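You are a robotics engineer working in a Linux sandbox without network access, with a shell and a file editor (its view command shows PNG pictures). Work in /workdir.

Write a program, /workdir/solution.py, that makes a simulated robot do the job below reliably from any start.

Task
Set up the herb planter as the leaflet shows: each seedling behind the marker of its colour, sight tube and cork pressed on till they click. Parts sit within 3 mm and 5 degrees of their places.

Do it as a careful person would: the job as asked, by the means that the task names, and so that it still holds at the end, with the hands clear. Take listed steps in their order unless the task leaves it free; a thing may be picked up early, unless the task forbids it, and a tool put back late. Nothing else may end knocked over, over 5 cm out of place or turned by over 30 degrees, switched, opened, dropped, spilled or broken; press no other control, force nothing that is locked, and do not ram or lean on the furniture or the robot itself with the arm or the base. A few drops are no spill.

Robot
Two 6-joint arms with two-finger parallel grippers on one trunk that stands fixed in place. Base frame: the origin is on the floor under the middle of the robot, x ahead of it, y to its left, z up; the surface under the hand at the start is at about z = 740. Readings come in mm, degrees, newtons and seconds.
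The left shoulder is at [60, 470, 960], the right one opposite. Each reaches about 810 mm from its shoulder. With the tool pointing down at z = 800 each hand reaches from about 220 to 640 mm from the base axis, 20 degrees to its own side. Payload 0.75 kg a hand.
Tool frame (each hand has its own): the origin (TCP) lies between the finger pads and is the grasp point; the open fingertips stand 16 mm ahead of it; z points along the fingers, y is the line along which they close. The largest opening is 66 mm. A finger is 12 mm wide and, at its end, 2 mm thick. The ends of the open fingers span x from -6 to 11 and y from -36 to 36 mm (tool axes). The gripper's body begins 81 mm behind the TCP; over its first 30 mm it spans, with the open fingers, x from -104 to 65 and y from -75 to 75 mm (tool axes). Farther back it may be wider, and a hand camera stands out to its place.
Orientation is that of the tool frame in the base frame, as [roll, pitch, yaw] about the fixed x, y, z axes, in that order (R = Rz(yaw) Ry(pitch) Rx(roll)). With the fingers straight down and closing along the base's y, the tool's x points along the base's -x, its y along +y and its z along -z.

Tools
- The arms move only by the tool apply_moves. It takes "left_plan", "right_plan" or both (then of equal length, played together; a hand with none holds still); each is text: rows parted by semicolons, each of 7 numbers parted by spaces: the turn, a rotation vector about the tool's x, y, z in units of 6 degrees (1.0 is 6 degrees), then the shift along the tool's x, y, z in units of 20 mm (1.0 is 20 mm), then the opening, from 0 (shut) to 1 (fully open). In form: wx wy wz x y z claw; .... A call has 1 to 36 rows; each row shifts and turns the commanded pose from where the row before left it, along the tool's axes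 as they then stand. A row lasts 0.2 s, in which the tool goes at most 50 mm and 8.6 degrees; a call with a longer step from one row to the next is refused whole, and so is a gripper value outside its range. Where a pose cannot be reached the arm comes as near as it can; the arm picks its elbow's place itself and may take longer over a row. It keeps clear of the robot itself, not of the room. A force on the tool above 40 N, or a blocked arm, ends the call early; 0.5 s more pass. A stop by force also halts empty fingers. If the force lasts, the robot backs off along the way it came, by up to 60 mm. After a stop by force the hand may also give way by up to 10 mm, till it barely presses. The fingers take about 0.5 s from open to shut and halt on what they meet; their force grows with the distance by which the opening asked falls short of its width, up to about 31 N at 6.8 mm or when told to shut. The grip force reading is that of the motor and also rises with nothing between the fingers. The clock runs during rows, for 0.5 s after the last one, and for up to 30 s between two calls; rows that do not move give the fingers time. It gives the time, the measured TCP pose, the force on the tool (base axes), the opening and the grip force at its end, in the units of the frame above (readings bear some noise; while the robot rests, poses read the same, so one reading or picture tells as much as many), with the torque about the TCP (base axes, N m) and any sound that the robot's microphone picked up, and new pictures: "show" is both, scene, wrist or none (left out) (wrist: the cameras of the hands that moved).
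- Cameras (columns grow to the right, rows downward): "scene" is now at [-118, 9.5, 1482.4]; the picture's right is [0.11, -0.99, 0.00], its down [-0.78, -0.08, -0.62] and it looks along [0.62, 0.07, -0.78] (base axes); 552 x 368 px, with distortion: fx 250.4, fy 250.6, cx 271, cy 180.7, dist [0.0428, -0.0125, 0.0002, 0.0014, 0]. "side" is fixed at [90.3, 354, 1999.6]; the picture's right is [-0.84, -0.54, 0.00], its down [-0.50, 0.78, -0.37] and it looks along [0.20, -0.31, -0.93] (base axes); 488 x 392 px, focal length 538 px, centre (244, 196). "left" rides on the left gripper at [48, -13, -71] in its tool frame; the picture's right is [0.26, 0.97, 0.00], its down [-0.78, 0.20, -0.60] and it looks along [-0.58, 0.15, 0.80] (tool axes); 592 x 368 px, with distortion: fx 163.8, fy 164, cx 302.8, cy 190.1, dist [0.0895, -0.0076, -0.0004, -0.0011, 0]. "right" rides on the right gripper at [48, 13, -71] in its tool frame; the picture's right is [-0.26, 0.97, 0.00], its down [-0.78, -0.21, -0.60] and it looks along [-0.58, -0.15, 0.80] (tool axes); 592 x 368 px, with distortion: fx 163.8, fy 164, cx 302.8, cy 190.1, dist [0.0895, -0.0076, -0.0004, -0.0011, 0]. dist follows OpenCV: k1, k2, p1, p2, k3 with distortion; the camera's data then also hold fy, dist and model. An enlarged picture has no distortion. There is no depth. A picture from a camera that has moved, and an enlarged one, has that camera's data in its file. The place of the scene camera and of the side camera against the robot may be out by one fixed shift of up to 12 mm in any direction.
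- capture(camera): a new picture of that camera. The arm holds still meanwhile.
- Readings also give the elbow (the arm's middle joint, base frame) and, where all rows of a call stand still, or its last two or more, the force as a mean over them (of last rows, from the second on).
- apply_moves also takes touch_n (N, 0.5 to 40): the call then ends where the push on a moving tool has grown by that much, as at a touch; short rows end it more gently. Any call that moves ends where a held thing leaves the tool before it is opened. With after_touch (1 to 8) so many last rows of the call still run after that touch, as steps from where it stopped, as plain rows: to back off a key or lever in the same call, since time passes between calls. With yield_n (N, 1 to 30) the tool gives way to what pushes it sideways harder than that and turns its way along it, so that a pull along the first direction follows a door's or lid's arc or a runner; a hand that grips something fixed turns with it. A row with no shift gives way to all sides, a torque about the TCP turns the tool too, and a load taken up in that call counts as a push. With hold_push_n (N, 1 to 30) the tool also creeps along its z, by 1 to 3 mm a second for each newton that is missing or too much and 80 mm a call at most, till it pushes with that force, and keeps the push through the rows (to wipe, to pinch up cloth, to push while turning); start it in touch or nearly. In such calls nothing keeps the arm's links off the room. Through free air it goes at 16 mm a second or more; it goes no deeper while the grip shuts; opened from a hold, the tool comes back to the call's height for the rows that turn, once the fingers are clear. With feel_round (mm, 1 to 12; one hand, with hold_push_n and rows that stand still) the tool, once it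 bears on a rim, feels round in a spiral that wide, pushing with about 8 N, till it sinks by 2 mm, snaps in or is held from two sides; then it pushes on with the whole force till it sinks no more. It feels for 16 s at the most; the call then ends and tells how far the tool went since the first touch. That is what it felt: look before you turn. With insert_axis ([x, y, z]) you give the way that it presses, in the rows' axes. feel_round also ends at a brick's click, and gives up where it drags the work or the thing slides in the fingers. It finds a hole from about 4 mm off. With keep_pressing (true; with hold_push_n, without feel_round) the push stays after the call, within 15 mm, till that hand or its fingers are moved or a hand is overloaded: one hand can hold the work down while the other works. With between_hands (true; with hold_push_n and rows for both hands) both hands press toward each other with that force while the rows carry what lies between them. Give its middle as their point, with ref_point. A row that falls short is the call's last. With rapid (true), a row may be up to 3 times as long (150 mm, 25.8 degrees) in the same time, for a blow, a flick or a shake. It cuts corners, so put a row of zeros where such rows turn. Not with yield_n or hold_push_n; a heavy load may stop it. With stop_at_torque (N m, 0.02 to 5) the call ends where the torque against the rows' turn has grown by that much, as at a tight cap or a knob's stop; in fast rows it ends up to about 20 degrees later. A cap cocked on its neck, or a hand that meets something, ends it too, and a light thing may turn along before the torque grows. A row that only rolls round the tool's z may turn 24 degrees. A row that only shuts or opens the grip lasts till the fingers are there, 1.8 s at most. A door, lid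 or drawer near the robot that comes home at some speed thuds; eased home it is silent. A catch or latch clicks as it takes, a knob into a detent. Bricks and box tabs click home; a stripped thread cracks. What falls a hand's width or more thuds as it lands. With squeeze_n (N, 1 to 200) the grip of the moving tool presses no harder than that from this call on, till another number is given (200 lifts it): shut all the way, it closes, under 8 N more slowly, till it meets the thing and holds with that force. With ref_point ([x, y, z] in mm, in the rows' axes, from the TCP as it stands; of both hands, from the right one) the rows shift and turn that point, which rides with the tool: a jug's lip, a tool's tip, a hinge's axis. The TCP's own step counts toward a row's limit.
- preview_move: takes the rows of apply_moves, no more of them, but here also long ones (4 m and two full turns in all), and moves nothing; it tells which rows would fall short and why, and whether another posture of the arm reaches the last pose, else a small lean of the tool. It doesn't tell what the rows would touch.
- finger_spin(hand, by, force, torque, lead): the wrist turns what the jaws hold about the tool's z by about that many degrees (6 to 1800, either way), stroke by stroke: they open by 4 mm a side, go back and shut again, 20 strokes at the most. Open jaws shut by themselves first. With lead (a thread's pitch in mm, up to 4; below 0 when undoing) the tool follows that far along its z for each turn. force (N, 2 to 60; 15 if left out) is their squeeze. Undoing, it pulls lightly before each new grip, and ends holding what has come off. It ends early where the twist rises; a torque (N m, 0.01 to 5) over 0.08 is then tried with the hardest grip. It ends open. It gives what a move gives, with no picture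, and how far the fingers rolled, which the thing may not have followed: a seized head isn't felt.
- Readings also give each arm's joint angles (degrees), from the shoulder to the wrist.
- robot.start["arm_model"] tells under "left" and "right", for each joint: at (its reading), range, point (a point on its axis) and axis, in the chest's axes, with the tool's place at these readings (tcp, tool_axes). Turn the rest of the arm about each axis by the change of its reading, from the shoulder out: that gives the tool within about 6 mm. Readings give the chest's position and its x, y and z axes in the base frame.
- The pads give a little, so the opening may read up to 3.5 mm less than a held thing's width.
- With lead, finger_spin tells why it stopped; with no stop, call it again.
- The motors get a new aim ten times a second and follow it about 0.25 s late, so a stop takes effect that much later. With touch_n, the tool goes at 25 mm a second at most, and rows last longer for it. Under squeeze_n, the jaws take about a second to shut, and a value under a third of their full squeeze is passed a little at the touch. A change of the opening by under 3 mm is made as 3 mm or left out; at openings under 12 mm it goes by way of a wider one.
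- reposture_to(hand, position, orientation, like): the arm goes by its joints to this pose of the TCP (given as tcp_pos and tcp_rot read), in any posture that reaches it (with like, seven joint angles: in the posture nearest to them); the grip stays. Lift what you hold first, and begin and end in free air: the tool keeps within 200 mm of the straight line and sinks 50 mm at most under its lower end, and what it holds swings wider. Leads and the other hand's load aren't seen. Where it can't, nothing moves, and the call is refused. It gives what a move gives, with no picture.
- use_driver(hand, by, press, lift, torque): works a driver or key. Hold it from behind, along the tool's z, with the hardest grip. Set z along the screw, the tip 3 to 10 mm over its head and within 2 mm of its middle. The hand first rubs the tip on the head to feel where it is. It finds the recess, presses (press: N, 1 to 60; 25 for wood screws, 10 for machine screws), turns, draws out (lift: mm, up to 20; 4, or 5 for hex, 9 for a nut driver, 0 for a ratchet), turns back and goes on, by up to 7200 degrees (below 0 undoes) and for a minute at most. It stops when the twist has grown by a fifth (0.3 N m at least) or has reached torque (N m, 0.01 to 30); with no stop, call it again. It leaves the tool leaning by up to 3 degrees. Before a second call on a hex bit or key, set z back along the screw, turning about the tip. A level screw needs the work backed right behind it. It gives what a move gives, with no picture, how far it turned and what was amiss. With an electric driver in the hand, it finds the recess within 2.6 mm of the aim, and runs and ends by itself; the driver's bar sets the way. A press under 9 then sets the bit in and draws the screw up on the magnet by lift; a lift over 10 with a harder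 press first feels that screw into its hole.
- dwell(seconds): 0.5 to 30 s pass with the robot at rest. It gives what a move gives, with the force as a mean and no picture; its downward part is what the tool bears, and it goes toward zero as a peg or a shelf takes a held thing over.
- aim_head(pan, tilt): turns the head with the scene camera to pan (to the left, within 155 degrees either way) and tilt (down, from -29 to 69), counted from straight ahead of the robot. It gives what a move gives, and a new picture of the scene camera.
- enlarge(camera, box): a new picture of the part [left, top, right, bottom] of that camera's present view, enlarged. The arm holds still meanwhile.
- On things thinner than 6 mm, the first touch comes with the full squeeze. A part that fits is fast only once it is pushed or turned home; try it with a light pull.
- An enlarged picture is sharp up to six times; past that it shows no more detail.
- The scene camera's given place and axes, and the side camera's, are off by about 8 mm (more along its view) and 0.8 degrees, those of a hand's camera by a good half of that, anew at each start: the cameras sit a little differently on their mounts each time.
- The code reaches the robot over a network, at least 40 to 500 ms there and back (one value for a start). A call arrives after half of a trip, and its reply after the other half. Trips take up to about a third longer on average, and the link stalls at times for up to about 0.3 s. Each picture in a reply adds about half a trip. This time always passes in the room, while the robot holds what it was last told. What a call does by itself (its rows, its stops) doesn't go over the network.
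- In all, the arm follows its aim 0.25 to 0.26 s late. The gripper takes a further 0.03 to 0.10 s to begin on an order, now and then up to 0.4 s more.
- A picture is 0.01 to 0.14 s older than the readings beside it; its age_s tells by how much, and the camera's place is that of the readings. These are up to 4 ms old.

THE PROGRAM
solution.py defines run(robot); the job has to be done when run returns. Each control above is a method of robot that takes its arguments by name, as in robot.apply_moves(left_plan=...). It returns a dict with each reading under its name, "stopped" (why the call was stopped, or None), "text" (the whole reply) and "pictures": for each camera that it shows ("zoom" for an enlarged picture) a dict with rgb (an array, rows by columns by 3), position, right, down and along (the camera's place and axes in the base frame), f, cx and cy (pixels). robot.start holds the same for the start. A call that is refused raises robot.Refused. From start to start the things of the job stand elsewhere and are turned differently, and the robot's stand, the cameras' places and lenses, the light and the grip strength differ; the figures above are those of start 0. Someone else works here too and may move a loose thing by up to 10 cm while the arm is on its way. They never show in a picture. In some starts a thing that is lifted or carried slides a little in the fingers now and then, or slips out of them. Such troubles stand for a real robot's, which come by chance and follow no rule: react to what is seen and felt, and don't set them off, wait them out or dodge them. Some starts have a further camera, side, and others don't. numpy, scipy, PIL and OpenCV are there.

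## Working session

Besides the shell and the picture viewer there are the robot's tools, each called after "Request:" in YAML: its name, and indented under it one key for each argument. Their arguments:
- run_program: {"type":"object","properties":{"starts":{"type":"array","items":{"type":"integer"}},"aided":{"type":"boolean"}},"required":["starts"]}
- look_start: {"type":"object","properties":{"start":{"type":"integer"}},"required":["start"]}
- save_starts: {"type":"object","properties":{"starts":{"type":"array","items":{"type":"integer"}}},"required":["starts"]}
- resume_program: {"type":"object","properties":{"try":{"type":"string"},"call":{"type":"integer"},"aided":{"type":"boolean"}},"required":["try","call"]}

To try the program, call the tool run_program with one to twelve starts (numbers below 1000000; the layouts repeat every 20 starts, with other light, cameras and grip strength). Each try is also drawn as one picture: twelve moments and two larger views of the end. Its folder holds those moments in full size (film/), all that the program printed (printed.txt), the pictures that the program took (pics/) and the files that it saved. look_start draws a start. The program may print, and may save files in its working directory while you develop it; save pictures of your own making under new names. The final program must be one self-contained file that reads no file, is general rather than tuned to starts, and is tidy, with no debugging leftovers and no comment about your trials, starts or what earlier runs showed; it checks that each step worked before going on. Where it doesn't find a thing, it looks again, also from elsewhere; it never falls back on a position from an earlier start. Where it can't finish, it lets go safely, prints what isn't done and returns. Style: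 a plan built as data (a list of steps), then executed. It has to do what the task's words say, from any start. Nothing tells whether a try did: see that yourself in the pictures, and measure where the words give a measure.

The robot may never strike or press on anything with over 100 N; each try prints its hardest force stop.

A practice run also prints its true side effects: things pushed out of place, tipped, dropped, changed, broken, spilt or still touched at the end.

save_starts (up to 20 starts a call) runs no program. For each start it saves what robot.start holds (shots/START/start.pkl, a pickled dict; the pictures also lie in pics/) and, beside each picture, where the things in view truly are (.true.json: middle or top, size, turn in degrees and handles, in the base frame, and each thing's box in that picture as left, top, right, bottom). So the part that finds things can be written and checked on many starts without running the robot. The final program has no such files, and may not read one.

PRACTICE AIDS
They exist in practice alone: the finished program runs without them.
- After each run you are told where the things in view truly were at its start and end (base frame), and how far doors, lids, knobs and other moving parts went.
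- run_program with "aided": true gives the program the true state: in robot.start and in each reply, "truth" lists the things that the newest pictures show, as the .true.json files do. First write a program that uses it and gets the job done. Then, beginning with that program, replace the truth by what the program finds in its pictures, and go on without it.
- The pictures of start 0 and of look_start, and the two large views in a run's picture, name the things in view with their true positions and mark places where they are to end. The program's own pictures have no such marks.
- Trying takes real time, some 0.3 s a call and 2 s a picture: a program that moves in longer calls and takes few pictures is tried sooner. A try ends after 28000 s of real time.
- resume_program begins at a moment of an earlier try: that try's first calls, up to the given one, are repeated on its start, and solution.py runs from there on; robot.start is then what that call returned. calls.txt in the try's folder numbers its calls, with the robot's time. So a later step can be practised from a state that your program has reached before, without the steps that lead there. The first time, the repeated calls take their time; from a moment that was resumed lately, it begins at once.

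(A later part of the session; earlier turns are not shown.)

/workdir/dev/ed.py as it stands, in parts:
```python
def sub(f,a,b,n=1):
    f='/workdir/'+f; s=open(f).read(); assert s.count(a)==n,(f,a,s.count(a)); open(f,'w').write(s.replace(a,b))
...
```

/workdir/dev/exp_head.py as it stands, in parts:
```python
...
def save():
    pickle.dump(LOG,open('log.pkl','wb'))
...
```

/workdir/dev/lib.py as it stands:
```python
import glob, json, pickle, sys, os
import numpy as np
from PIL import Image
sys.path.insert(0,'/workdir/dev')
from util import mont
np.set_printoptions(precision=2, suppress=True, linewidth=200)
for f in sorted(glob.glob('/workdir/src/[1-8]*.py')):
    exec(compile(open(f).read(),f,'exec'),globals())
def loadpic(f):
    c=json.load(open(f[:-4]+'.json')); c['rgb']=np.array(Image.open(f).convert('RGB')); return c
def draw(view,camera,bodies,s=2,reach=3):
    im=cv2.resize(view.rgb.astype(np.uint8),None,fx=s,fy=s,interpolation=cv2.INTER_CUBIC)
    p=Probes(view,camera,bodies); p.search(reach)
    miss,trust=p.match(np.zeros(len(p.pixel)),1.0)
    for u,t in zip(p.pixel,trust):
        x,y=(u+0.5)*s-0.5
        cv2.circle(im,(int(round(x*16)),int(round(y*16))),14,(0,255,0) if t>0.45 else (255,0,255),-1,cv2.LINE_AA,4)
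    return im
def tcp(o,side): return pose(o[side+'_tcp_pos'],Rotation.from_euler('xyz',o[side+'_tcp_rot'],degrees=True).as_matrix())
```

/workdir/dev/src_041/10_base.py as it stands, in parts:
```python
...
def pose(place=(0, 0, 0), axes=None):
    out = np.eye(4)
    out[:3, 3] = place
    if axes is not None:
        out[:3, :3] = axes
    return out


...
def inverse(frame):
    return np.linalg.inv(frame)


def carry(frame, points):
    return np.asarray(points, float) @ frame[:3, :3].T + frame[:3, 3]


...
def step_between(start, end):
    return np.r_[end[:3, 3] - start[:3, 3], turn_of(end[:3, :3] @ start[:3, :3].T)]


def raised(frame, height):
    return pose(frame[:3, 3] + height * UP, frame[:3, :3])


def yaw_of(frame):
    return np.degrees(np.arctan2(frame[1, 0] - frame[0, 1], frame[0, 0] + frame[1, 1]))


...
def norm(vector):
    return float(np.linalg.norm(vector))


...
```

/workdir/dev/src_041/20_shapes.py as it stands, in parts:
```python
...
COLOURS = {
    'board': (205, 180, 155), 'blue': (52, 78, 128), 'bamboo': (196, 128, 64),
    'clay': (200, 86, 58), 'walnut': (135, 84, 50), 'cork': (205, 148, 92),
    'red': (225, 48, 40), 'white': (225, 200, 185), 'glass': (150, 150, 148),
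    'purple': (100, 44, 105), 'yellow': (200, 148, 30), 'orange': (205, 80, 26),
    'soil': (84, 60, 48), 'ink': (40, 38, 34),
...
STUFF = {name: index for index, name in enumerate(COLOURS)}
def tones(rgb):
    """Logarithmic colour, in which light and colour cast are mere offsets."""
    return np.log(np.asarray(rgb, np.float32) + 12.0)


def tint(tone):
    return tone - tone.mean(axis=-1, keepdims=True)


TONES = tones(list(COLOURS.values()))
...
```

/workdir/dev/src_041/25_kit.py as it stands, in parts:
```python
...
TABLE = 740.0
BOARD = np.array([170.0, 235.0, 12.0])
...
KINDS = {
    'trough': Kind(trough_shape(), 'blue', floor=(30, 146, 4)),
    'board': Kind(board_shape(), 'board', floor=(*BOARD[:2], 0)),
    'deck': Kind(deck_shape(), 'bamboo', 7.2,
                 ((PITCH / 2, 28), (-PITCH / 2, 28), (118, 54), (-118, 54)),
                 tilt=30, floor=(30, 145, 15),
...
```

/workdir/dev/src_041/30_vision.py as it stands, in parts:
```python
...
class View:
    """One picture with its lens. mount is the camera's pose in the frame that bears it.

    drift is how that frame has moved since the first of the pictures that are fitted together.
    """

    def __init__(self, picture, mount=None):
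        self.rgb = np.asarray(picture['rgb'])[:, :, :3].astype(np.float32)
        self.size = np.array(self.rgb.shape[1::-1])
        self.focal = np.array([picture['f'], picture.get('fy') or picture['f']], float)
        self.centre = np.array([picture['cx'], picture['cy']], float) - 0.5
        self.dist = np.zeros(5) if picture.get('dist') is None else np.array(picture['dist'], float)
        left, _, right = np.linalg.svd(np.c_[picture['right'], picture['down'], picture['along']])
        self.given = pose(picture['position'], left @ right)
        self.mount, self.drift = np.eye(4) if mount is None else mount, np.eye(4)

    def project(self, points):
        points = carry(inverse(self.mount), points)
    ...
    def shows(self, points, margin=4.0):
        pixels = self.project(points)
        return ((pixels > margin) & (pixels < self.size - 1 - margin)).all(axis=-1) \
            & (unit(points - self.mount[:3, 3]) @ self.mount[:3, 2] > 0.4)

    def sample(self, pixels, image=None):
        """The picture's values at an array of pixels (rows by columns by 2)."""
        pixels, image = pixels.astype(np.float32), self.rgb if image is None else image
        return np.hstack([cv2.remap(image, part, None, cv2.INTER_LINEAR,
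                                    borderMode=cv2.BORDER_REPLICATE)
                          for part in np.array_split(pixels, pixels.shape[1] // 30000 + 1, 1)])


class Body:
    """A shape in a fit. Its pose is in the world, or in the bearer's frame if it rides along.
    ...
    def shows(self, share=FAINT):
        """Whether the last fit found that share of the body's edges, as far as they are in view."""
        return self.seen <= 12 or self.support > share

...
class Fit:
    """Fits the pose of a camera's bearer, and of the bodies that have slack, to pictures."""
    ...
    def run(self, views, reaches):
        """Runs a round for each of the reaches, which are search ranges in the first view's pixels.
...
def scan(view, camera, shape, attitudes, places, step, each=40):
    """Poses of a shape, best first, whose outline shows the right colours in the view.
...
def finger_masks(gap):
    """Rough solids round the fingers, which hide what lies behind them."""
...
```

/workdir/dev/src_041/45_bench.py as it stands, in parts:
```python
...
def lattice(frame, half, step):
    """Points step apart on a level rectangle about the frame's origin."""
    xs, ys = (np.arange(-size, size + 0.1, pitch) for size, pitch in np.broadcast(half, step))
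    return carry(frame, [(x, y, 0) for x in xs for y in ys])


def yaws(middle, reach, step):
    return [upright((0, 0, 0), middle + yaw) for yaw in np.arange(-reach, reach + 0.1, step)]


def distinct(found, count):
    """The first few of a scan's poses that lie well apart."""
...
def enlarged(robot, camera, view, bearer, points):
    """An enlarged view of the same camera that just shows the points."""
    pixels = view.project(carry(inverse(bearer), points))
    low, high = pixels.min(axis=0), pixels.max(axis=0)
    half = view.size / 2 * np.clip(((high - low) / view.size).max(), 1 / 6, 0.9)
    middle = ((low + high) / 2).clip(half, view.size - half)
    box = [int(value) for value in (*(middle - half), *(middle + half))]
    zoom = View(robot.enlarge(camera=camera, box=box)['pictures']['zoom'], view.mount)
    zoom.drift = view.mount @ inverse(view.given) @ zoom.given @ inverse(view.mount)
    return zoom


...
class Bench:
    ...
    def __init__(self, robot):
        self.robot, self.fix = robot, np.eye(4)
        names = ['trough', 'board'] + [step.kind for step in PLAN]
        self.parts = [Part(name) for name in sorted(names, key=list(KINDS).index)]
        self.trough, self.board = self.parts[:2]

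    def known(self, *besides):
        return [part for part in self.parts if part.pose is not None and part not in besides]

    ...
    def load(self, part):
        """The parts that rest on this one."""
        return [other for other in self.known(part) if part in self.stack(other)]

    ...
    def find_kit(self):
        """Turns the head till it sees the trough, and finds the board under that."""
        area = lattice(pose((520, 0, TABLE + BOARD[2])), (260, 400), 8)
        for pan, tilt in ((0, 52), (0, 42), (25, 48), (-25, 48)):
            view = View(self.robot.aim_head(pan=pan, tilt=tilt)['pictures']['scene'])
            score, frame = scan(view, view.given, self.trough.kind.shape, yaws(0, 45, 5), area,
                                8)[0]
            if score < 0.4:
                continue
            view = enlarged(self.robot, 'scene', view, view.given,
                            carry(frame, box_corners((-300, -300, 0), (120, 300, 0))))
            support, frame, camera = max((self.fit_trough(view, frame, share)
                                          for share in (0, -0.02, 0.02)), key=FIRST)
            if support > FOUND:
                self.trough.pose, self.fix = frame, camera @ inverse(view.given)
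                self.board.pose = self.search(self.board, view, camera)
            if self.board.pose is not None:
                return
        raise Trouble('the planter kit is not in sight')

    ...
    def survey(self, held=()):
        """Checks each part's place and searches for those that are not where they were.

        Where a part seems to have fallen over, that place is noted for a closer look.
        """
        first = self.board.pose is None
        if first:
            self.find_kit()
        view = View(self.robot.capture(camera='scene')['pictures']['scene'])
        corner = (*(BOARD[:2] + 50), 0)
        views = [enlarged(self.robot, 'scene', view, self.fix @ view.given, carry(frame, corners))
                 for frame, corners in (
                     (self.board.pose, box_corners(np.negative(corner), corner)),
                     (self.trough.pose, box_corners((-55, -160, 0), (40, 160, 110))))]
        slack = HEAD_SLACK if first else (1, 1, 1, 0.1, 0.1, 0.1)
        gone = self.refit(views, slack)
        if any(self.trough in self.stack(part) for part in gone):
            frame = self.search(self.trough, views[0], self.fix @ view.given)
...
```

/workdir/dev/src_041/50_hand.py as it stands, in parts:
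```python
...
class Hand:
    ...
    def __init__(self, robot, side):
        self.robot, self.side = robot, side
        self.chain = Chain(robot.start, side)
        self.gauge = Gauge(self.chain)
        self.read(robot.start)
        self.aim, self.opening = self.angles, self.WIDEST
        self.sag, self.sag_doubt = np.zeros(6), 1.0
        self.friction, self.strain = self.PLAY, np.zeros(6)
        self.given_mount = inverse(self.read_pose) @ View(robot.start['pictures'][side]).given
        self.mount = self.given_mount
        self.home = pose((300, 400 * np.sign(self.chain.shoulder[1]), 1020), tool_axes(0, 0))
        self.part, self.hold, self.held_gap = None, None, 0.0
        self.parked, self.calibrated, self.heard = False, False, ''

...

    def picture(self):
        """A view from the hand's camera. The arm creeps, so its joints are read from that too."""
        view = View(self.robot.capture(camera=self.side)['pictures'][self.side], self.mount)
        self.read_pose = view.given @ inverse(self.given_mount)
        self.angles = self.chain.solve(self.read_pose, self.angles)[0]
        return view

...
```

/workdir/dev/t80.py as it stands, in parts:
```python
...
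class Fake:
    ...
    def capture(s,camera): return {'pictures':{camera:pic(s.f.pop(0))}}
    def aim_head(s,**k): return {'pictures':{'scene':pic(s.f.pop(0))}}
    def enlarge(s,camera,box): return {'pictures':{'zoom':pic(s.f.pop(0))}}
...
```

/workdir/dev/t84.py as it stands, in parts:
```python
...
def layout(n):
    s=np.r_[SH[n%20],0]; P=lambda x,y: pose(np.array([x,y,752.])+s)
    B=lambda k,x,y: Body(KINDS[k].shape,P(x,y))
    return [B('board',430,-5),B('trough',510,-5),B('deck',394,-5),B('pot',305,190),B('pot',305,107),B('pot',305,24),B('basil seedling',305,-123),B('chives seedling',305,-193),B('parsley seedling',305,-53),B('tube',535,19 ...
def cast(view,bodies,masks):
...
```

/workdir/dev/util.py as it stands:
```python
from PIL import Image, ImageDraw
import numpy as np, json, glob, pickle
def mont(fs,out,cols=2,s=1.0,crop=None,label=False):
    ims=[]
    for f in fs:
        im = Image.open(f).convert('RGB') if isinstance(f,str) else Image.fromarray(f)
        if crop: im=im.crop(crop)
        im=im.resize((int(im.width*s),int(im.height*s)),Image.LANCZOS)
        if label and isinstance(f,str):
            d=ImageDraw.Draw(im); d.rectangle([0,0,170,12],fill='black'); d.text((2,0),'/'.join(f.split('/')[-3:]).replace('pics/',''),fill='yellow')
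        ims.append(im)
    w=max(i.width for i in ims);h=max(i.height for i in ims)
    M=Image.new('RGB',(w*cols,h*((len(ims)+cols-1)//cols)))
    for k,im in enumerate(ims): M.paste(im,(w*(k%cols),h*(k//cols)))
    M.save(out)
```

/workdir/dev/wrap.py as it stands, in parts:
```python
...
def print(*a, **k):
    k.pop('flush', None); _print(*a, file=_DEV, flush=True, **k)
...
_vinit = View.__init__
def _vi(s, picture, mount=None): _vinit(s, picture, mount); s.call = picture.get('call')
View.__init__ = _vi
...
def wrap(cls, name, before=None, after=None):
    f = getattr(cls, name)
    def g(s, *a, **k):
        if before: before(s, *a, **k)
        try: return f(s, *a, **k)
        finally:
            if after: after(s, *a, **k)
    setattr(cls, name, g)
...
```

```bash
cd /workdir && cat src/60_job.py
```

```text
# ---------------------------------------------------------------------------------- the job

IN_HAND = np.array([1.5, 0.5, 1.5, 1.0, 3.0, 2.0])
LOOSE = np.array([3, 3, 0, 0, 0, 2.0])
TUMBLED = np.array([0, 0, 1.5, 3, 3, 3])
SEARCHES = ((1, (4, 2)), (1, (8, 4, 2)), (3, (24, 10, 4, 2)))
DITHER = np.array([(0, 0), (0, 0), (1, 0), (-1, 0), (0, 1), (0, -1), (2, 0), (-2, 0), (1, 1),
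                   (-1, -1), (1, -1), (-1, 1), (2, 1), (-2, -1), (2, -1), (-2, 1)]) * (0.9, 0.7)
CROSSWISE = ((-40, 50), (-20, -50))
PASSES, TRIES, MOVES = 3, 9, 40


class Job:
    """Carries out the plan, step by step, and checks each step with the cameras."""

    def __init__(self, robot):
        self.robot, self.bench = robot, Bench(robot)
        self.hands = [Hand(robot, side) for side in ('left', 'right')]
        self.doubted = set()

    def park(self, hand):
        if hand.parked:
            return
        if self.bench.board.pose is None:
            hand.move(hand.home, 35)
        else:
            hand.follow(sum(way_to(self.bench, hand, hand.home), []))
        hand.parked = True

    def travel(self, hand, goal):
        """Takes the hand over the kit to goal, with the other one out of the way."""
        for other in self.hands:
            if other is not hand:
                self.park(other)
        hand.follow(sum(way_to(self.bench, hand, goal), []))

    def survey(self):
        for hand in self.hands:
            self.park(hand)
        self.bench.survey([hand.part for hand in self.hands])

    def calibrate(self, hand):
        """Finds the hand's camera on its mount, and by that camera the hand on the map."""
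        trough, side = self.bench.trough, np.sign(hand.chain.shoulder[1])
        shots = [(View(self.robot.start['pictures'][hand.side]),
                  self.robot.start[f'{hand.side}_finger_gap'])]
        for place, heading, opening in (((-170, 220, 170), 10, 20), ((-150, 130, 160), -10, 40),
                                        ((-70, 60, 150), -25, 60)):
            hand.opening = opening
            goal = pose(carry(trough.pose, np.multiply(place, (1, side, 1))),
                        tool_axes(heading * side, 25))
            self.travel(hand, within_reach(hand, goal))
            shots.append((hand.picture(), hand.gap))
        view = shots[-1][0]
        view.mount, sharpness = find_mount(hand.given_mount, shots)
        places = np.vstack([lattice(raised(trough.pose, rise), (70, 70), 5)
                            for rise in (-24, -12, 0, 12, 24)])
        attitudes = yaws(yaw_of(trough.pose), 12, 3)
        found = scan(view, hand.pose, trough.kind.shape, attitudes, places, 5)
        bodies = [part.body() for part in self.bench.known()] + [finger_masks(hand.gap)]
        fit = max((Fit(trough.pose @ inverse(seen) @ hand.pose, (8, 8, 8, 3, 3, 3), bodies).run(
            [view], (30, 10, 5, 3)) for seen in distinct(found, 3)), key=lambda fit: fit.support)
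        if fit.support < FOUND or sharpness < 0.3:
            raise Trouble(f'the {hand.side} camera does not find the kit')
        hand.mount, hand.calibrated = view.mount, True
        hand.gauge.learn(hand.angles, fit.bearer, fit.doubt)

    def look(self, hand, focus=None, spots=(), slack=None):
        """Finds by its camera where the hand, the part in it and the focus part are.

        The picture is enlarged round each of the spots. With slack, the focus part has to show.
        """
        bench, view, best = self.bench, hand.picture(), (-np.inf,)
        spread = 1.5 * hand.gauge.spread(hand.angles) + (1, 1, 1, 0.3, 0.3, 0.3)
        for width, reaches in SEARCHES:
            bodies = bench.bodies({} if slack is None else {focus: np.multiply(slack, width)})
            needed = {} if slack is None else {focus: bodies[focus]}
            if hand.part:
                bodies[hand.part] = needed[hand.part] = Body(
                    hand.part.kind.shape, hand.hold, IN_HAND * width, True,
                    pivot=carry(inverse(hand.hold), PAD))
            fit = Fit(hand.pose, spread * width, [*bodies.values(), finger_masks(hand.gap)])
            fit.run([view], reaches)
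            supports = [fit.support] + [body.support for body in needed.values() if body.seen > 12]
            strain = (fit.way_back() / fit.slacks * width)[
                [0] + [1 + fit.loose.index(body) for body in needed.values()]]
            score = sum(supports) - 0.02 * np.log1p((strain ** 2).sum(axis=1)).sum()
            best = max(best, (score, fit, bodies, needed, min(supports)), key=FIRST)
            if best[-1] > (SURE if reaches[0] < 7 else FOUND):
                break
        _, fit, bodies, needed, _ = best
        fit.run([view] + [enlarged(self.robot, hand.side, view, fit.bearer,
                                   spot + box_corners([-24] * 3, [24] * 3)) for spot in spots],
                (2, 2))
        for part, body in needed.items():
            if not body.shows():
                raise Trouble(f'the {hand.side} camera does not show the {part.name} where it was')
        if fit.support < SHOWN:
            raise Trouble(f'the {hand.side} camera does not show the kit where it was')
        hand.gauge.learn(hand.angles, fit.bearer, fit.doubt)
        change = hand.pose @ inverse(fit.bearer)
        for part in bench.known(bench.board) if focus else ():
            if bench.stack(part)[0] is bench.stack(focus)[0] and bodies[part].shows():
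                frame = bodies[part].pose
                bench.shift(part, pose((*carry(change, frame[:3, 3])[:2], frame[2, 3]),
                                       frame[:3, :3]))
        if hand.part:
            hand.hold = bodies[hand.part].pose
        return bodies

    def arrive(self, hand, goal, *sight):
        """Takes the hand to goal and looks, also whether a loose part is gone from its place."""
        self.travel(hand, goal)
        for part, body in self.look(hand, *sight).items():
            if body.seen > 60 and body.support < 0.15 and not part.step and not body.rides \
                    and norm(body.before(hand.pose @ hand.mount)[:3, 3]) > 120 \
                    and part not in self.doubted:
                self.doubted.add(part)
                raise Trouble(f'the {part.name} seems to have been moved')

    def peer(self, hand, spot, half, offsets):
        """Enlarged views of the area round a spot, from the hand at each of the offsets over it.

        Returns what the map needs for a search: the views, their bearer, its masks and the area.
        """
        area, views, frames = pose((*spot[:2], self.bench.board.pose[2, 3])), [], []
        hand.opening = hand.WIDEST
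        for offset in offsets:
            self.arrive(hand, within_reach(hand, area @ pose((*offset, 160), tool_axes(0, 10))))
            view = enlarged(self.robot, hand.side, hand.picture(), hand.pose,
                            spot + box_corners((-half, -half, 0), (half, half, 0)))
            frames.append(hand.pose)
            view.drift = inverse(frames[0]) @ hand.pose @ view.drift
            views.append(view)
        return views, frames[0], [finger_masks(hand.gap)], (area, (half, half))

    def scout(self, part):
        """Searches with the hands' cameras for a part that the head misses, from where it was."""
        bench, board, examined = self.bench, self.bench.board.pose, []
        last = (board if part.last is None else part.last)[:3, 3]
        tiles = sorted(lattice(board, (150, 240), (150, 160)), key=lambda tile: norm(tile - last))
        for tile in (np.r_[last[:2], board[2, 3]], *tiles):
            hand = self.hands[int(tile[1] < 0)]
            (view,), *rest = self.peer(hand, tile, 100, [(-40, 0)])
            for spot in bench.clues(part, view, *rest):
                if all(norm(spot - other) > 20 for other in examined):
                    examined.append(spot)
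                    part.pose = bench.examine(part, *self.peer(hand, spot, 45, CROSSWISE))
                    if part.pose is not None:
                        return
        raise Trouble(f'no {part.name} is in sight')

    def grasp(self, part, grip):
        """Lowers the open fingers round the part and shuts them."""
        hand, rise = grip.hand, rise_over(part, part.pose @ grip.tool)
        askew = tumbled(part.pose)
        slack = LOOSE + TUMBLED * askew

        def goal():
            return part.pose @ grip.tool

        hand.opening = grip.opening
        self.arrive(hand, raised(goal(), rise + HOVER), part, (), slack)
        hand.follow(hand.line(hand.angles, raised(goal(), rise), 6))
        hand.move(hand.hover(goal(), PAD, 7), 6)
        self.look(hand, part, [carry(goal(), PAD)], slack / 2)
        for _ in range(4):
            hand.line_up(goal(), PAD)
            hand.sink(PAD, carry(goal(), PAD)[2] + 2 * askew, 3 * askew)
            if norm(carry(hand.pose, PAD) - carry(goal(), PAD)) < 2.5 + 1.5 * askew:
                break
        if askew:
            hand.relax()
        hand.set_fingers(0, squeeze_n=part.kind.squeeze)

    def fetch(self, part, grip):
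        """Grips the part and lifts it clear, with a wiggle where it binds in a socket."""
        hand = grip.hand
        self.grasp(part, grip)
        if not max(grip.width - 6, 2) < hand.gap < grip.width + 4:
            hand.set_fingers(grip.opening)
            raise Trouble(f'the grip on the {part.name} has missed')
        hand.part, hand.hold, hand.held_gap = part, inverse(hand.pose) @ part.pose, hand.gap
        hand.heard = ''
        part.lose(part.pose)
        self.look(hand, spots=[carry(hand.pose, PAD)])
        rise = lift_for(self.bench, hand)
        hand.move(raised(part.last, 2) @ inverse(hand.hold), 5, free=False)
        for yaw in (0, 2, -2, 4, -4):
            goal = raised(part.last @ upright((0, 0, 0), yaw), rise)
            hand.move(goal @ inverse(hand.hold), 5, free=False)
            if (hand.pose @ hand.hold)[2, 3] > goal[2, 3] - 13:
                return
        self.let_go(hand)
        raise Trouble(f'the {part.name} is stuck')

    def dislodge(self, part):
        """Pinches a part that lies awkwardly, lets it down in the open and looks how it lies."""
        grip, frame = way_out(self.bench, self.hands, part)
        hand = grip.hand
        self.grasp(part, grip)
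        hand.part, hand.hold, hand.held_gap = part, inverse(grip.tool), min(hand.gap, 5)
        part.lose(part.pose)
        hand.move(raised(hand.pose, LIFT), 5, free=False)
        self.travel(hand, raised(frame @ grip.tool, LIFT))
        hand.move(frame @ grip.tool, 5, free=False)
        self.let_go(hand)
        part.lose(part.pose)
        self.survey()

    def put(self, hand, step, spin):
        """Brings the held part to its place, taps it into each opening, and lets go of it there."""
        part, bench, base = hand.part, self.bench, self.bench.placed(step.base)
        side = np.sign(step.end * inverse(hand.hold)[1, 3])
        end = pose((0, side * step.end, 0))

        def goal(height, aside=(0, 0), slant=0):
            return bench.seat(step) @ end @ pose((*aside, height), turn([-side * slant, 0, 0])) \
                @ inverse(end) @ spin @ inverse(hand.hold)

        def tip():
            return (hand.hold @ end)[:3, 3]

        def heights():
            ends = carry(hand.pose @ hand.hold, [end[:3, 3], -end[:3, 3]])
            return ends[:, 2] - (bench.seat(step) @ spin)[2, 3]

        def sights():
            return carry(base.pose, step.sights or [step.at + step.clear * UP])

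        def look():
            self.look(hand, base, sights())

        def enters(height, depth, slant, aside):
            aside = (spin @ inverse(hand.hold))[:2, :2] @ aside - (0, side * slant / 2)
            hand.move(hand.hover(goal(height, aside, slant), tip(), 6), 5)
            look()
            hand.line_up(goal(height, aside, slant), tip())
            if hand.sink(tip(), bench.seat(step)[2, 3] + height, depth):
                look()
            return heights()[0] < height - depth + 1.5

        def seats(shove):
            aside = (0, side * shove)
            if step.end:
                hand.move(goal(3, aside, step.gates[-1][2]), 4, free=False)
            hand.move(goal(-2, aside), 4, free=False)
            look()
            if heights().max() > 1.5 + 1.5 * step.clicks:
                hand.push(goal(heights().mean()), hand.hold[:3, 3], 5)
                look()
            return heights().max() < 3.5 + 1.5 * step.clicks

        self.arrive(hand, goal(step.clear + HOVER), base, sights(),
                    None if base is bench.board else STANDING)
        if not (all(any(enters(*gate, aside) for aside in DITHER) for gate in step.gates)
                and any(seats(shove) for shove in (3, 6, 0))):
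            raise Trouble(f'the {part.name} does not go into its place')
        self.let_go(hand)
        self.check(hand, part, step, spin)

    def let_go(self, hand):
        part = hand.part
        hand.relax()
        part.pose, hand.part = hand.pose @ hand.hold, None
        hand.set_fingers(hand.gap + SPARE)
        hand.move(raised(hand.pose, rise_over(part, hand.pose)), 5)

    def check(self, hand, part, step, spin):
        """Looks at a part that was let go, and notes the step as done if it sits in its place."""
        seat = self.bench.seat(step)

        def settled():
            off = inverse(seat) @ part.pose @ inverse(spin)
            return seat @ upright(off[:3, 3] * (1, 1, 0), yaw_of(off)) @ spin

        part.pose = seat @ spin if step.gates else settled()
        self.look(hand, part, [carry(part.pose, part.kind.low * UP)], (2, 2, 1.5, 0.7, 0.7, 1))
        off, part.pose = step_between(seat @ spin, part.pose), settled()
        if off[2] > 2.5 + 3 * step.clicks or step.gates and norm(off[:2]) > 4:
            raise Trouble(f'the {part.name} does not sit in its place')
        part.step, part.clicked = step if step in PLAN else None, 'snap' in hand.heard

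    def press(self, part):
        """Presses a part home with the shut fingertips, harder and harder till it clicks."""
        table = stances(self.bench, part, part.pose, touches_on(part.kind, self.hands), HOVER)
        grip = min(table, key=lambda grip: grip.cost + table[grip][0])
        hand, spin = grip.hand, table[grip][1]

        def goal():
            return part.pose @ spin @ grip.tool

        hand.opening, hand.heard = 0, ''
        self.arrive(hand, raised(goal(), 2 * HOVER), part, (), STANDING)
        hand.move(hand.hover(goal(), TIP, 8), 5)
        hand.line_up(goal(), TIP)
        hand.sink(TIP, carry(goal(), TIP)[2] + 1)
        for force in (8, 13, 18, 23, 28, 32):
            hand.push(goal(), TIP, force)
            part.clicked = 'snap' in hand.heard
            if part.clicked:
                break
        hand.relax()
        hand.move(raised(hand.pose, 2 * HOVER), 5)
        if not part.clicked:
            raise Trouble(f'the {part.name} has not clicked')

    def done(self, step):
        part = self.bench.placed(step.name)
        return part is not None and (part.clicked or not step.clicks)

    def advance(self, step):
        """Makes the next move toward a step: a search, a grip, a carry or a press."""
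        held = [hand.part for hand in self.hands if hand.part]
        for hand in self.hands:
            if not hand.calibrated:
                return self.calibrate(hand)
        for part in self.bench.parts:
            if part.pose is None and not held:
                return self.scout(part)
        if self.bench.placed(step.name):
            return self.press(self.bench.placed(step.name))
        seat = self.bench.seat(step)[:3, 3]
        free = [part for part in self.bench.known() if part.name == step.kind and not part.step]
        part = held[0] if held else max(free, key=lambda part: (
            norm(part.pose[:3, 3] - seat) < 30 or lean_of(part.pose) > 5, part.pose[1, 3]))
        route = next_carry(self.bench, self.hands, part, step)
        if not route and held:
            raise Trouble(f'no hand can bring the {part.name} to its place')
        if not route:
            return self.dislodge(part)
        grip, spin, place, last_spin = route
        if held:
            return self.put(grip.hand, place, last_spin)
        part.pose = part.pose @ spin
        return self.fetch(part, grip)

    def recover(self):
        """Opens fingers that have lost their hold, draws the hands up and maps the bench anew."""
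        for hand in self.hands:
            if hand.part and not hand.holds:
                hand.part.lose(hand.pose @ hand.hold)
                hand.part = None
            if not hand.part and hand.opening == 0:
                hand.set_fingers(hand.gap + SPARE)
            if hand.calibrated and not hand.parked:
                hand.move(within_reach(hand, raised(hand.pose, LIFT + HOVER)), 5)
        self.survey()

    def put_back(self):
        """Sets a part that is still held down where it was taken from."""
        for hand in self.hands:
            if hand.holds:
                goal = hand.part.last @ inverse(hand.hold)
                self.travel(hand, raised(goal, LIFT + HOVER))
                hand.move(raised(goal, 5), 5, free=False)
                hand.sink(hand.hold[:3, 3], hand.part.last[2, 3])
                self.let_go(hand)

    @staticmethod
    def succeeds(action, *args):
        """Runs an action. Tells whether it went through, and prints the trouble if not."""
        try:
            action(*args)
        except Exception as trouble:
            print(f'{type(trouble).__name__}: {trouble}')
            return False
        return True

    def carry_out(self, step):
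        """Works at a step till it is done, and sets out anew after each trouble."""
        troubles, mapped = 0, self.bench.board.pose is not None
        self.doubted.clear()
        for _ in range(MOVES):
            workable = self.bench.placed(step.base) and not self.done(step)
            if troubles == TRIES or mapped and not workable:
                break
            mapped = self.succeeds(self.advance, step) if mapped else self.succeeds(self.recover)
            troubles += not mapped
        return self.done(step)

    def finish(self):
        """Empties and parks the hands. Returns the steps that a last survey shows to be open."""
        for _ in range(3):
            emptied = self.succeeds(self.put_back)
            if self.succeeds(self.recover) and emptied:
                break
        return [step for step in PLAN if not self.done(step)]


def run(robot):
    job = Job(robot)
    for _ in range(PASSES):
        for step in PLAN:
            if not job.carry_out(step):
                break
        undone = job.finish()
        if not undone:
            print('The planter is set up.')
            return
    print('Not done:', ', '.join(step.name for step in undone))
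```

```bash
cd /workdir && cat dev/t84.py dev/t86.py; ls runs | tail -15; ls runs/042*351* 2>/dev/null | head
```

```text
from lib import *
SH={**dict.fromkeys((0,1,2,4,5,7,15,17),(0,0)),**dict.fromkeys((3,9,13),(0,-50)),14:(0,-100),18:(0,-100),8:(50,-50),16:(50,-50),11:(50,0),19:(50,0),10:(50,50),12:(50,50),6:(100,50)}
def layout(n):
    s=np.r_[SH[n%20],0]; P=lambda x,y: pose(np.array([x,y,752.])+s)
    B=lambda k,x,y: Body(KINDS[k].shape,P(x,y))
    return [B('board',430,-5),B('trough',510,-5),B('deck',394,-5),B('pot',305,190),B('pot',305,107),B('pot',305,24),B('basil seedling',305,-123),B('chives seedling',305,-193),B('parsley seedling',305,-53),B('tube',535,195),B('cork',465,197),B('float',390,195)]
def cast(view,bodies,masks):
    pts=lattice(bodies[0].pose,BOARD[:2]-15,8); eye=view.given[:3,3]
    loc=carry(inverse(view.given),pts); ok=view.shows(loc)
    st=trace(bodies,np.eye(4),eye,unit(pts-eye),'table')[1]
    ok&=st==STUFF['board']
    if ok.sum()<30: return None
    rgb=view.sample(view.project(loc[ok])[None])[0]; t=tones(rgb); b=t.mean(1)
    keep=b>np.percentile(b,70)-0.25
    return np.median(tint(t[keep]),0)-tint(TONES[0]),np.median(rgb[keep],0),keep.sum()
if __name__=='__main__':
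    seen={}
    for d in sorted(glob.glob('/workdir/runs/*_start*')):
        n=int(d.split('start')[-1].split('_')[0]) if d.split('start')[-1].split('_')[0].isdigit() else None
        if n is None or n in seen or not os.path.exists(d+'/pics/000_left.png'): continue
        r=[]
        for c in ('scene','left','right'):
            v=View(loadpic(d+'/pics/000_%s.png'%c)); r.append(cast(v,layout(n),()))
        seen[n]=r
    pickle.dump(seen,open('cast.pkl','wb'))
    for i,c in enumerate(('scene','left','right')):
        X=[(n,*r[i]) for n,r in seen.items() if r[i]]
        A=np.array([x[1] for x in X]); print(c,len(X),'mean',A.mean(0),'sd',A.std(0))
        for j in np.argsort(-np.linalg.norm(A,axis=1))[:10]: print('   ',X[j])
        print('   bright',np.percentile([x[2].mean() for x in X],[0,5,50,95,100]))
from t84 import *
def est(views_pts):
    rgb=np.vstack([v.sample(v.project(p[None,v.shows(p)]))[0] for v,p in views_pts if v.shows(p).any()])
    light=rgb[rgb[:,1]>0.75*np.percentile(rgb[:,1],70)]
    return tint(np.log(np.median(light,0)/COLOURS['board']))
area=lattice(pose((520,0,752)),(260,400),8)
rows=[];seen=set()
for d in sorted(glob.glob('/workdir/runs/03[2-9]_start*')+glob.glob('/workdir/runs/04*_start*')):
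    n=int(d.split('start')[-1]); P=sorted(glob.glob(d+'/pics/*.png'))
    if n in seen or not os.path.exists(d+'/pics/004_scene.png'): continue
    seen.add(n)
    B=layout(n); pts=lattice(B[0].pose,BOARD[:2]-15,8)
    def vp(f,p=pts): v=View(loadpic(f)); return v,carry(inverse(v.given),p)
    w=lambda c:(c[0]-c[2])/2
    r=[w(est([vp(d+'/pics/004_scene.png',area)])),w(est([vp(d+'/pics/004_scene.png')])),w(cast(View(loadpic(d+'/pics/004_scene.png')),B,())[0])]
    for s in ('left','right'):
        F=[f for f in P if f.endswith(s+'.png')][:4]
        if len(F)<4: r+=[np.nan]*5; continue
        r+=[w(est([vp(f)])) for f in F[1:]]+[w(est([vp(f) for f in F])),w(cast(View(loadpic(F[0])),B,())[0])]
    rows.append(r)
    if n in (351,343,366,420): print(n,np.array(r))
A=np.array(rows); print(len(A))
for a,b in ((0,2),(1,2),(3,7),(4,7),(5,7),(6,7),(8,12),(9,12),(10,12),(11,12)):
    e=A[:,a]-A[:,b]; print(a,b,'mean %.3f sd %.3f max %.3f'%(np.nanmean(e),np.nanstd(e),np.nanmax(np.abs(e))))
041_start421
041_start426
041_start430
042_start343
042_start347
042_start348
042_start349
042_start351
042_start352
042_start374
042_start378
042_start412
042_start414
042_start416
042_start418
calls.txt
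dev.txt
film
film.png
joint.pkl
log.pkl
pics
printed.txt
solution.py
states.pkl
```

```bash
cd /workdir/dev && cat lib.py && cat > t87.py <<'E'
from t84 import *
area=lattice(pose((520,0,752)),(260,400),8)
def est(v,pts,ref):
    p=carry(inverse(v.given),pts)
    rgb=v.sample(v.project(p[None,v.shows(p)]))[0]
    light=rgb[rgb[:,1]>0.75*np.percentile(rgb[:,1],70)]
    return tint(np.log(np.median(light,0)/COLOURS[ref]))
out={}
for d in sorted(glob.glob('/workdir/runs/*_start*'))+sorted(glob.glob('/workdir/shots/*')):
    t=d.split('start')[-1].split('_')[0] if 'runs' in d else d.split('/')[-1]
    if not t.isdigit() or int(t) in out: continue
    n=int(t); F={c:glob.glob(d+'/pics/000_%s.png'%c) for c in ('scene','left','right')}
    if not all(F.values()): continue
    r=[]
    for c in F:
        v=View(loadpic(F[c][0])); k=cast(v,layout(n),())
        r.append((est(v,area,'table'),k[0] if k else np.full(3,np.nan)))
    out[n]=r
pickle.dump(out,open('cast2.pkl','wb'))
np.set_printoptions(precision=3,suppress=True)
N=np.array(list(out)); A=np.array(list(out.values()))
print(A.shape)
for i in range(3):
    e=A[:,i,0]-A[:,i,1]
    print(i,'est mean',A[:,i,0].mean(0),'sd',A[:,i,0].std(0),'diff mean',np.nanmean(e,0),'sd',np.nanstd(e,0),'max',np.nanmax(np.abs(e-np.nanmean(e,0)),0))
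    for j in np.argsort(-np.abs(A[:,i,0]).max(1))[:8]: print('    ',N[j],A[j,i,0],A[j,i,1])
E
python3 t87.py
```

```text
import glob, json, pickle, sys, os
import numpy as np
from PIL import Image
sys.path.insert(0,'/workdir/dev')
from util import mont
np.set_printoptions(precision=2, suppress=True, linewidth=200)
for f in sorted(glob.glob('/workdir/src/[1-8]*.py')):
    exec(compile(open(f).read(),f,'exec'),globals())
def loadpic(f):
    c=json.load(open(f[:-4]+'.json')); c['rgb']=np.array(Image.open(f).convert('RGB')); return c
def draw(view,camera,bodies,s=2,reach=3):
    im=cv2.resize(view.rgb.astype(np.uint8),None,fx=s,fy=s,interpolation=cv2.INTER_CUBIC)
    p=Probes(view,camera,bodies); p.search(reach)
    miss,trust=p.match(np.zeros(len(p.pixel)),1.0)
    for u,t in zip(p.pixel,trust):
        x,y=(u+0.5)*s-0.5
        cv2.circle(im,(int(round(x*16)),int(round(y*16))),14,(0,255,0) if t>0.45 else (255,0,255),-1,cv2.LINE_AA,4)
    return im
def tcp(o,side): return pose(o[side+'_tcp_pos'],Rotation.from_euler('xyz',o[side+'_tcp_rot'],degrees=True).as_matrix())
(295, 3, 2, 3)
0 est mean [ 0.011 -0.026  0.015] sd [0.03  0.011 0.029] diff mean [-0.02  -0.031  0.052] sd [0.017 0.006 0.019] max [0.065 0.018 0.075]
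     1094 [ 0.118 -0.044 -0.074] [ 0.097 -0.009 -0.089]
     1046 [-0.087 -0.018  0.106] [-0.046  0.015  0.032]
     1109 [ 0.104 -0.047 -0.057] [ 0.128 -0.012 -0.116]
     1115 [ 0.093 -0.062 -0.031] [ 0.121 -0.014 -0.108]
     1025 [-0.064 -0.02   0.084] [-0.035  0.022  0.012]
     1045 [ 0.082 -0.02  -0.062] [ 0.101  0.01  -0.111]
     114 [-0.068 -0.014  0.082] [-0.048  0.021  0.025]
     1060 [-0.049 -0.032  0.082] [-0.017  0.003  0.015]
1 est mean [ 0.002 -0.019  0.018] sd [0.033 0.011 0.032] diff mean [-0.024 -0.026  0.05 ] sd [0.014 0.007 0.015] max [0.047 0.019 0.052]
     351 [ 0.272 -0.047 -0.226] [ 0.28  -0.033 -0.247]
     23 [-0.116 -0.009  0.126] [-0.089  0.02   0.069]
     5 [-0.072 -0.028  0.1  ] [-0.031 -0.002  0.033]
     1103 [-0.081 -0.018  0.1  ] [-0.062  0.013  0.049]
     2 [-0.05  -0.037  0.086] [-0.012 -0.004  0.016]
     1131 [ 0.086 -0.028 -0.058] [ 0.108 -0.008 -0.101]
     1037 [-0.032 -0.051  0.082] [ 0.007 -0.006 -0.001]
     1047 [-0.061 -0.017  0.078] [-0.019  0.017  0.001]
2 est mean [-0.019 -0.021  0.04 ] sd [0.031 0.011 0.031] diff mean [-0.046 -0.027  0.073] sd [0.015 0.007 0.015] max [0.062 0.03  0.092]
     1074 [-0.102 -0.03   0.132] [-0.04  -0.007  0.045]
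     270 [-0.107 -0.021  0.128] [-0.004 -0.006  0.009]
     3 [-0.1   -0.019  0.12 ] [-0.009  0.009  0.001]
     1103 [-0.088 -0.028  0.116] [-0.028  0.006  0.022]
     163 [-0.089 -0.019  0.108] [-0.005  0.004  0.   ]
     1003 [-0.102 -0.003  0.105] [-0.01   0.008  0.002]
     203 [-0.046 -0.054  0.1  ] [ 0.014 -0.008 -0.006]
     1059 [-0.063 -0.037  0.1  ] [-0.012 -0.005  0.016]
```

```bash
cd /workdir/dev && cat ed.py && cat > /tmp/e1.py <<'E'
import sys; sys.path.insert(0,'/workdir/dev')
from ed import *
sub(V,'''    drift is how that frame has moved since the first of the pictures that are fitted together.
    """

    def __init__(self, picture, mount=None):
        self.rgb = np.asarray(picture['rgb'])[:, :, :3].astype(np.float32)
''','''    drift is how that frame has moved since the first of the pictures that are fitted together.
    gains balance the camera's colours.
    """

    def __init__(self, picture, mount=None, gains=1.0):
        self.rgb, self.gains = np.float32(np.asarray(picture['rgb'])[:, :, :3] * gains), gains
''')
sub(B,'''def yaws(middle, reach, step):''','''AREA = lattice(pose((520, 0, TABLE + BOARD[2])), (260, 400), 8)


def white_balance(picture):
    """The gains that take a strong colour cast out of a camera, from its picture of the table."""
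    view = View(picture)
    points = carry(inverse(view.given), AREA)
    shown = view.sample(view.project(points[None]))[0, view.shows(points)]
    rgb = np.vstack([shown, COLOURS['table']])
    lit = rgb[rgb[:, 1] >= 0.75 * np.percentile(rgb[:, 1], 70)]
    cast = tint(tones(np.median(lit, axis=0)) - TONES[STUFF['table']])
    return np.exp(-cast * np.clip(norm(cast) / 0.1 - 1, 0, 1))


def yaws(middle, reach, step):''')
sub(B,'''    zoom = View(robot.enlarge(camera=camera, box=box)['pictures']['zoom'], view.mount)
''','''    zoom = View(robot.enlarge(camera=camera, box=box)['pictures']['zoom'], view.mount, view.gains)
''')
sub(B,'''        self.robot, self.fix = robot, np.eye(4)
''','''        self.robot, self.fix = robot, np.eye(4)
        self.gains = white_balance(robot.start['pictures']['scene'])
''')
sub(B,'''        area = lattice(pose((520, 0, TABLE + BOARD[2])), (260, 400), 8)
        for pan, tilt in ((0, 52), (0, 42), (25, 48), (-25, 48)):
            view = View(self.robot.aim_head(pan=pan, tilt=tilt)['pictures']['scene'])
            score, frame = scan(view, view.given, self.trough.kind.shape, yaws(0, 45, 5), area,
''','''        for pan, tilt in ((0, 52), (0, 42), (25, 48), (-25, 48)):
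            view = self.view_in(self.robot.aim_head(pan=pan, tilt=tilt))
            score, frame = scan(view, view.given, self.trough.kind.shape, yaws(0, 45, 5), AREA,
''')
sub(B,'''        view = View(self.robot.capture(camera='scene')['pictures']['scene'])
''','''        view = self.view_in(self.robot.capture(camera='scene'))
''')
sub(B,'''    def known(self, *besides):''','''    def view_in(self, reply):
        return View(reply['pictures']['scene'], gains=self.gains)

    def known(self, *besides):''')
sub(H,'''        self.given_mount = inverse(self.read_pose) @ View(robot.start['pictures'][side]).given
        self.mount = self.given_mount
''','''        self.given_mount = inverse(self.read_pose) @ View(robot.start['pictures'][side]).given
        self.mount, self.gains = self.given_mount, white_balance(robot.start['pictures'][side])
''')
sub(H,'''    def picture(self):
        """A view from the hand's camera. The arm creeps, so its joints are read from that too."""
        view = View(self.robot.capture(camera=self.side)['pictures'][self.side], self.mount)
''','''    def view_in(self, reply):
        return View(reply['pictures'][self.side], self.mount, self.gains)

    def picture(self):
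        """A view from the hand's camera. The arm creeps, so its joints are read from that too."""
        view = self.view_in(self.robot.capture(camera=self.side))
''')
sub(J,'''        shots = [(View(self.robot.start['pictures'][hand.side]),
                  self.robot.start[f'{hand.side}_finger_gap'])]
''','''        shots = [(hand.view_in(self.robot.start), self.robot.start[f'{hand.side}_finger_gap'])]
''')
sub('/workdir/dev/wrap.py','''def _vi(s, picture, mount=None): _vinit(s, picture, mount);''','''def _vi(s, picture, mount=None, gains=1.0): _vinit(s, picture, mount, gains);''')
E
python3 /tmp/e1.py; head -30 ../runs/042_start351/dev.txt; ls ../runs/042_start351/pics | head -30
```

```text
def sub(f,a,b,n=1):
    f='/workdir/'+f; s=open(f).read(); assert s.count(a)==n,(f,a,s.count(a)); open(f,'w').write(s.replace(a,b))
def between(f,a,b,new):
    f='/workdir/'+f; s=open(f).read(); i=s.index(a); j=s.index(b,i+1) if b else len(s); open(f,'w').write(s[:i]+new+s[j:])
K,V,B,H,R,J,W='src/25_kit.py','src/30_vision.py','src/45_bench.py','src/50_hand.py','src/55_reach.py','src/60_job.py','dev/wrap.py'
S='src/20_shapes.py'
#7 survey missing [] 
#13     fit0 cal left d=[  3.3  -2.  -12.3   2.9  -1.8  -3.9] 0.40 | ?deck 199/0.10 | ?parsley marker 49/0.27 | ?tube 88/0.31 | ?cork 30/0.05
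#13     fit0 cal left d=[ -8.3 -18.2   7.1   3.   -0.2  -1.3] 0.32 | ?deck 292/0.09 | ?chives marker 33/0.12 | ?parsley marker 40/0.27 | ?tube 72/0.20 | ?cork 68/0.20
#13     fit0 cal left d=[ 0.3 -9.9 -5.8  1.3  0.1  1.8] 0.26 | ?board 204/0.16 | ?deck 109/0.05 | ?chives marker 37/0.24 | ?tube 92/0.00 | ?cork 23/0.00
#13 calibrated left [ 48.8 -13.  -71. ] 0.61 true-read [-0.  0.  0. -0. -0. -0.]
Trouble: the left camera does not find the kit
#17 survey missing [] 
#23     fit0 cal left d=[ -8.2 -14.2   5.4   3.   -1.    3.1] 0.41 | ?deck 207/0.14 | ?tube 68/0.30 | ?cork 85/0.05
#23     fit0 cal left d=[  1.3 -11.4  -3.3   1.8   1.1   1.6] 0.29 | ?board 268/0.27 | ?deck 103/0.13 | ?parsley marker 48/0.23 | ?tube 96/0.00 | ?cork 22/0.11
#23     fit0 cal left d=[  0.5  12.3 -11.2  -1.5  -1.8  -3.4] 0.43 | ?deck 155/0.08 | ?chives marker 23/0.20 | ?tube 88/0.16 | ?cork 45/0.03
#23 calibrated left [ 48.8 -13.  -71. ] 0.64 true-read [-0.  0. -0. -0. -0.  0.]
Trouble: the left camera does not find the kit
#27 survey missing [] 
#33     fit0 cal left d=[  6.3   8.2 -10.3  -1.4   0.1  -4.3] 0.40 | ?deck 165/0.08 | ?chives marker 29/0.11 | ?parsley marker 44/0.27 | ?tube 90/0.24 | ?cork 41/0.18
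#33     fit0 cal left d=[-31.9 -15.9  18.1   4.4  -2.3   1.7] 0.36 | ?deck 361/0.07 | ?chives marker 37/0.20 | ?parsley marker 41/0.34 | ?cork 76/0.03
#33     fit0 cal left d=[ -7.3 -18.4   4.7   1.4  -0.5   3.7] 0.33 | ?deck 198/0.13 | ?parsley marker 48/0.35 | ?cork 88/0.01
#33 calibrated left [ 48.8 -13.  -71. ] 0.63 true-read [-0.  0. -0. -0. -0. -0.]
Trouble: the left camera does not find the kit
#37 survey missing [] 
#43     fit0 cal left d=[-4.9  2.4 -6.5  3.4 -2.1 -3.3] 0.35 | ?deck 248/0.07 | ?parsley marker 47/0.29 | ?tube 81/0.02 | ?cork 51/0.01
#43     fit0 cal left d=[  5.5 -10.9   1.2   1.2   1.5   1.6] 0.27 | ?board 262/0.11 | ?deck 85/0.12 | ?chives marker 31/0.14 | ?parsley marker 47/0.31 | ?tube 98/0.03
#43     fit0 cal left d=[ -5.7 -14.1  -1.2   1.9  -1.9   0.5] 0.39 | ?deck 186/0.17 | ?tube 72/0.07 | ?cork 88/0.17
#43 calibrated left [ 48.8 -13.  -71. ] 0.62 true-read [-0.  0. -0. -0. -0. -0.]
Trouble: the left camera does not find the kit
#47 survey missing [] 
#53     fit0 cal left d=[ 1.2 15.9 -7.9 -0.2 -0.9 -0.8] 0.35 | ?board 223/0.32 | ?deck 145/0.09 | ?chives marker 25/0.04 | ?tube 91/0.10
#53     fit0 cal left d=[ 5.4  2.8 -8.5  3.  -0.9 -5.1] 0.40 | ?deck 204/0.11 | ?parsley marker 46/0.34 | ?tube 84/0.05 | ?cork 28/0.13
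#53     fit0 cal left d=[ -0.8  -3.8 -10.1  -0.9  -1.6   0.9] 0.22 | ?trough 796/0.28 | ?board 192/0.11 | ?deck 86/0.14 | ?chives marker 29/0.23 | ?parsley marker 47/0.28 | ?tube 102/0.00
#53 calibrated left [ 48.8 -13.  -71. ] 0.63 true-read [-0.  0. -0. -0. -0. -0.]
Trouble: the left camera does not find the kit
000_left.json
000_left.png
000_right.json
000_right.png
000_scene.json
000_scene.png
000_side.json
000_side.png
004_scene.json
004_scene.png
005_zoom.json
005_zoom.png
006_scene.json
006_scene.png
007_zoom.json
007_zoom.png
008_zoom.json
008_zoom.png
011_left.json
011_left.png
013_left.json
013_left.png
016_left.json
016_left.png
019_scene.json
019_scene.png
020_zoom.json
020_zoom.png
021_zoom.json
021_zoom.pngTraceback (most recent call last):
  File "/tmp/e1.py", line 71, in <module>
    sub('/workdir/dev/wrap.py','''def _vi(s, picture, mount=None): _vinit(s, picture, mount);''','''def _vi(s, picture, mount=None, gains=1.0): _vinit(s, picture, mount, gains);''')
    ~~~^^^^^^^^^^^^^^^^^^^^^^^^^^^^^^^^^^^^^^^^^^^^^^^^^^^^^^^^^^^^^^^^^^^^^^^^^^^^^^^^^^^^^^^^^^^^^^^^^^^^^^^^^^^^^^^^^^^^^^^^^^^^^^^^^^^^^^^^^^^^^^^^^^^^^^^^^^^^^^^^^^^^^^^^^^^^^^
  File "/workdir/dev/ed.py", line 2, in sub
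    f='/workdir/'+f; s=open(f).read(); assert s.count(a)==n,(f,a,s.count(a)); open(f,'w').write(s.replace(a,b))
                       ~~~~^^^
FileNotFoundError: [Errno 2] No such file or directory: '/workdir//workdir/dev/wrap.py'
```

```bash
cd /workdir/dev && python3 - <<'E'
from ed import *
sub(W,'''def _vi(s, picture, mount=None): _vinit(s, picture, mount);''','''def _vi(s, picture, mount=None, gains=1.0): _vinit(s, picture, mount, gains);''')
E
cat > t88.py <<'E'
from t84 import *
d='/workdir/runs/042_start351'
P=sorted(glob.glob(d+'/pics/*_left.png'))
g=white_balance(loadpic(P[0])); print('gains',g)
L=pickle.load(open(d+'/log.pkl','rb'))
E=[e for e in L if e['tag']=='cal left']
ims=[]
for k in range(5):
    e=E[3*k]; pic=loadpic(P[3+3*k])
    for gains in (1.0,g):
        view=View(pic,e['mount'],gains)
        hand=view.given@inverse(pose((48,-13,-71),e['mount'][:3,:3]))
        bodies=[Body(KINDS[b['name']].shape,b['before']) for b in e['bodies'] if b['name']]+[finger_masks(60)]
        tr=bodies[0].pose
        places=np.vstack([lattice(raised(tr,r),(70,70),5) for r in (-24,-12,0,12,24)])
        found=scan(view,hand,bodies[0].shape,yaws(yaw_of(tr),12,3),places,5)
        fit=max((Fit(tr@inverse(s)@hand,(8,8,8,3,3,3),bodies).run([view],(30,10,5,3)) for s in distinct(found,3)),key=lambda f:f.support)
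        print(k,gains,'%.2f %.2f'%(found[0][0],fit.support),step_between(hand,fit.bearer))
        if k==0: ims.append(draw(view,fit.bearer,bodies,2) if 0 else np.clip(view.rgb,0,255).astype(np.uint8)); 
        if k==0:
            view.rgb=view.rgb.clip(0,255); ims[-1]=draw(view,fit.bearer,bodies,2)
Image.fromarray(np.vstack(ims)).save('o.png')
E
python3 t88.py
```

```text
gains [0.78 1.05 1.21]
0 1.0 0.31 0.52 [16.5  11.84  1.66  0.18 -1.47 -3.3 ]
0 [0.78 1.05 1.21] 0.60 0.88 [21.92 11.29  0.59  0.15 -0.86 -2.01]
1 1.0 0.32 0.74 [21.57 11.37  0.69  0.16 -0.93 -2.02]
1 [0.78 1.05 1.21] 0.59 0.89 [21.62 11.3   0.7   0.18 -0.91 -2.01]
2 1.0 0.32 0.40 [ 6.42 12.84 13.47 -1.67 -1.29 -4.27]
2 [0.78 1.05 1.21] 0.61 0.87 [21.81 11.24  0.61  0.21 -0.84 -2.03]
3 1.0 0.33 0.74 [21.69 11.24  0.69  0.17 -0.91 -1.98]
3 [0.78 1.05 1.21] 0.60 0.88 [21.79 11.29  0.7   0.17 -0.87 -2.01]
4 1.0 0.32 0.41 [11.18 12.93 13.35 -1.62 -0.27 -4.24]
4 [0.78 1.05 1.21] 0.60 0.87 [21.95 11.16  0.52  0.21 -0.84 -2.  ]
```

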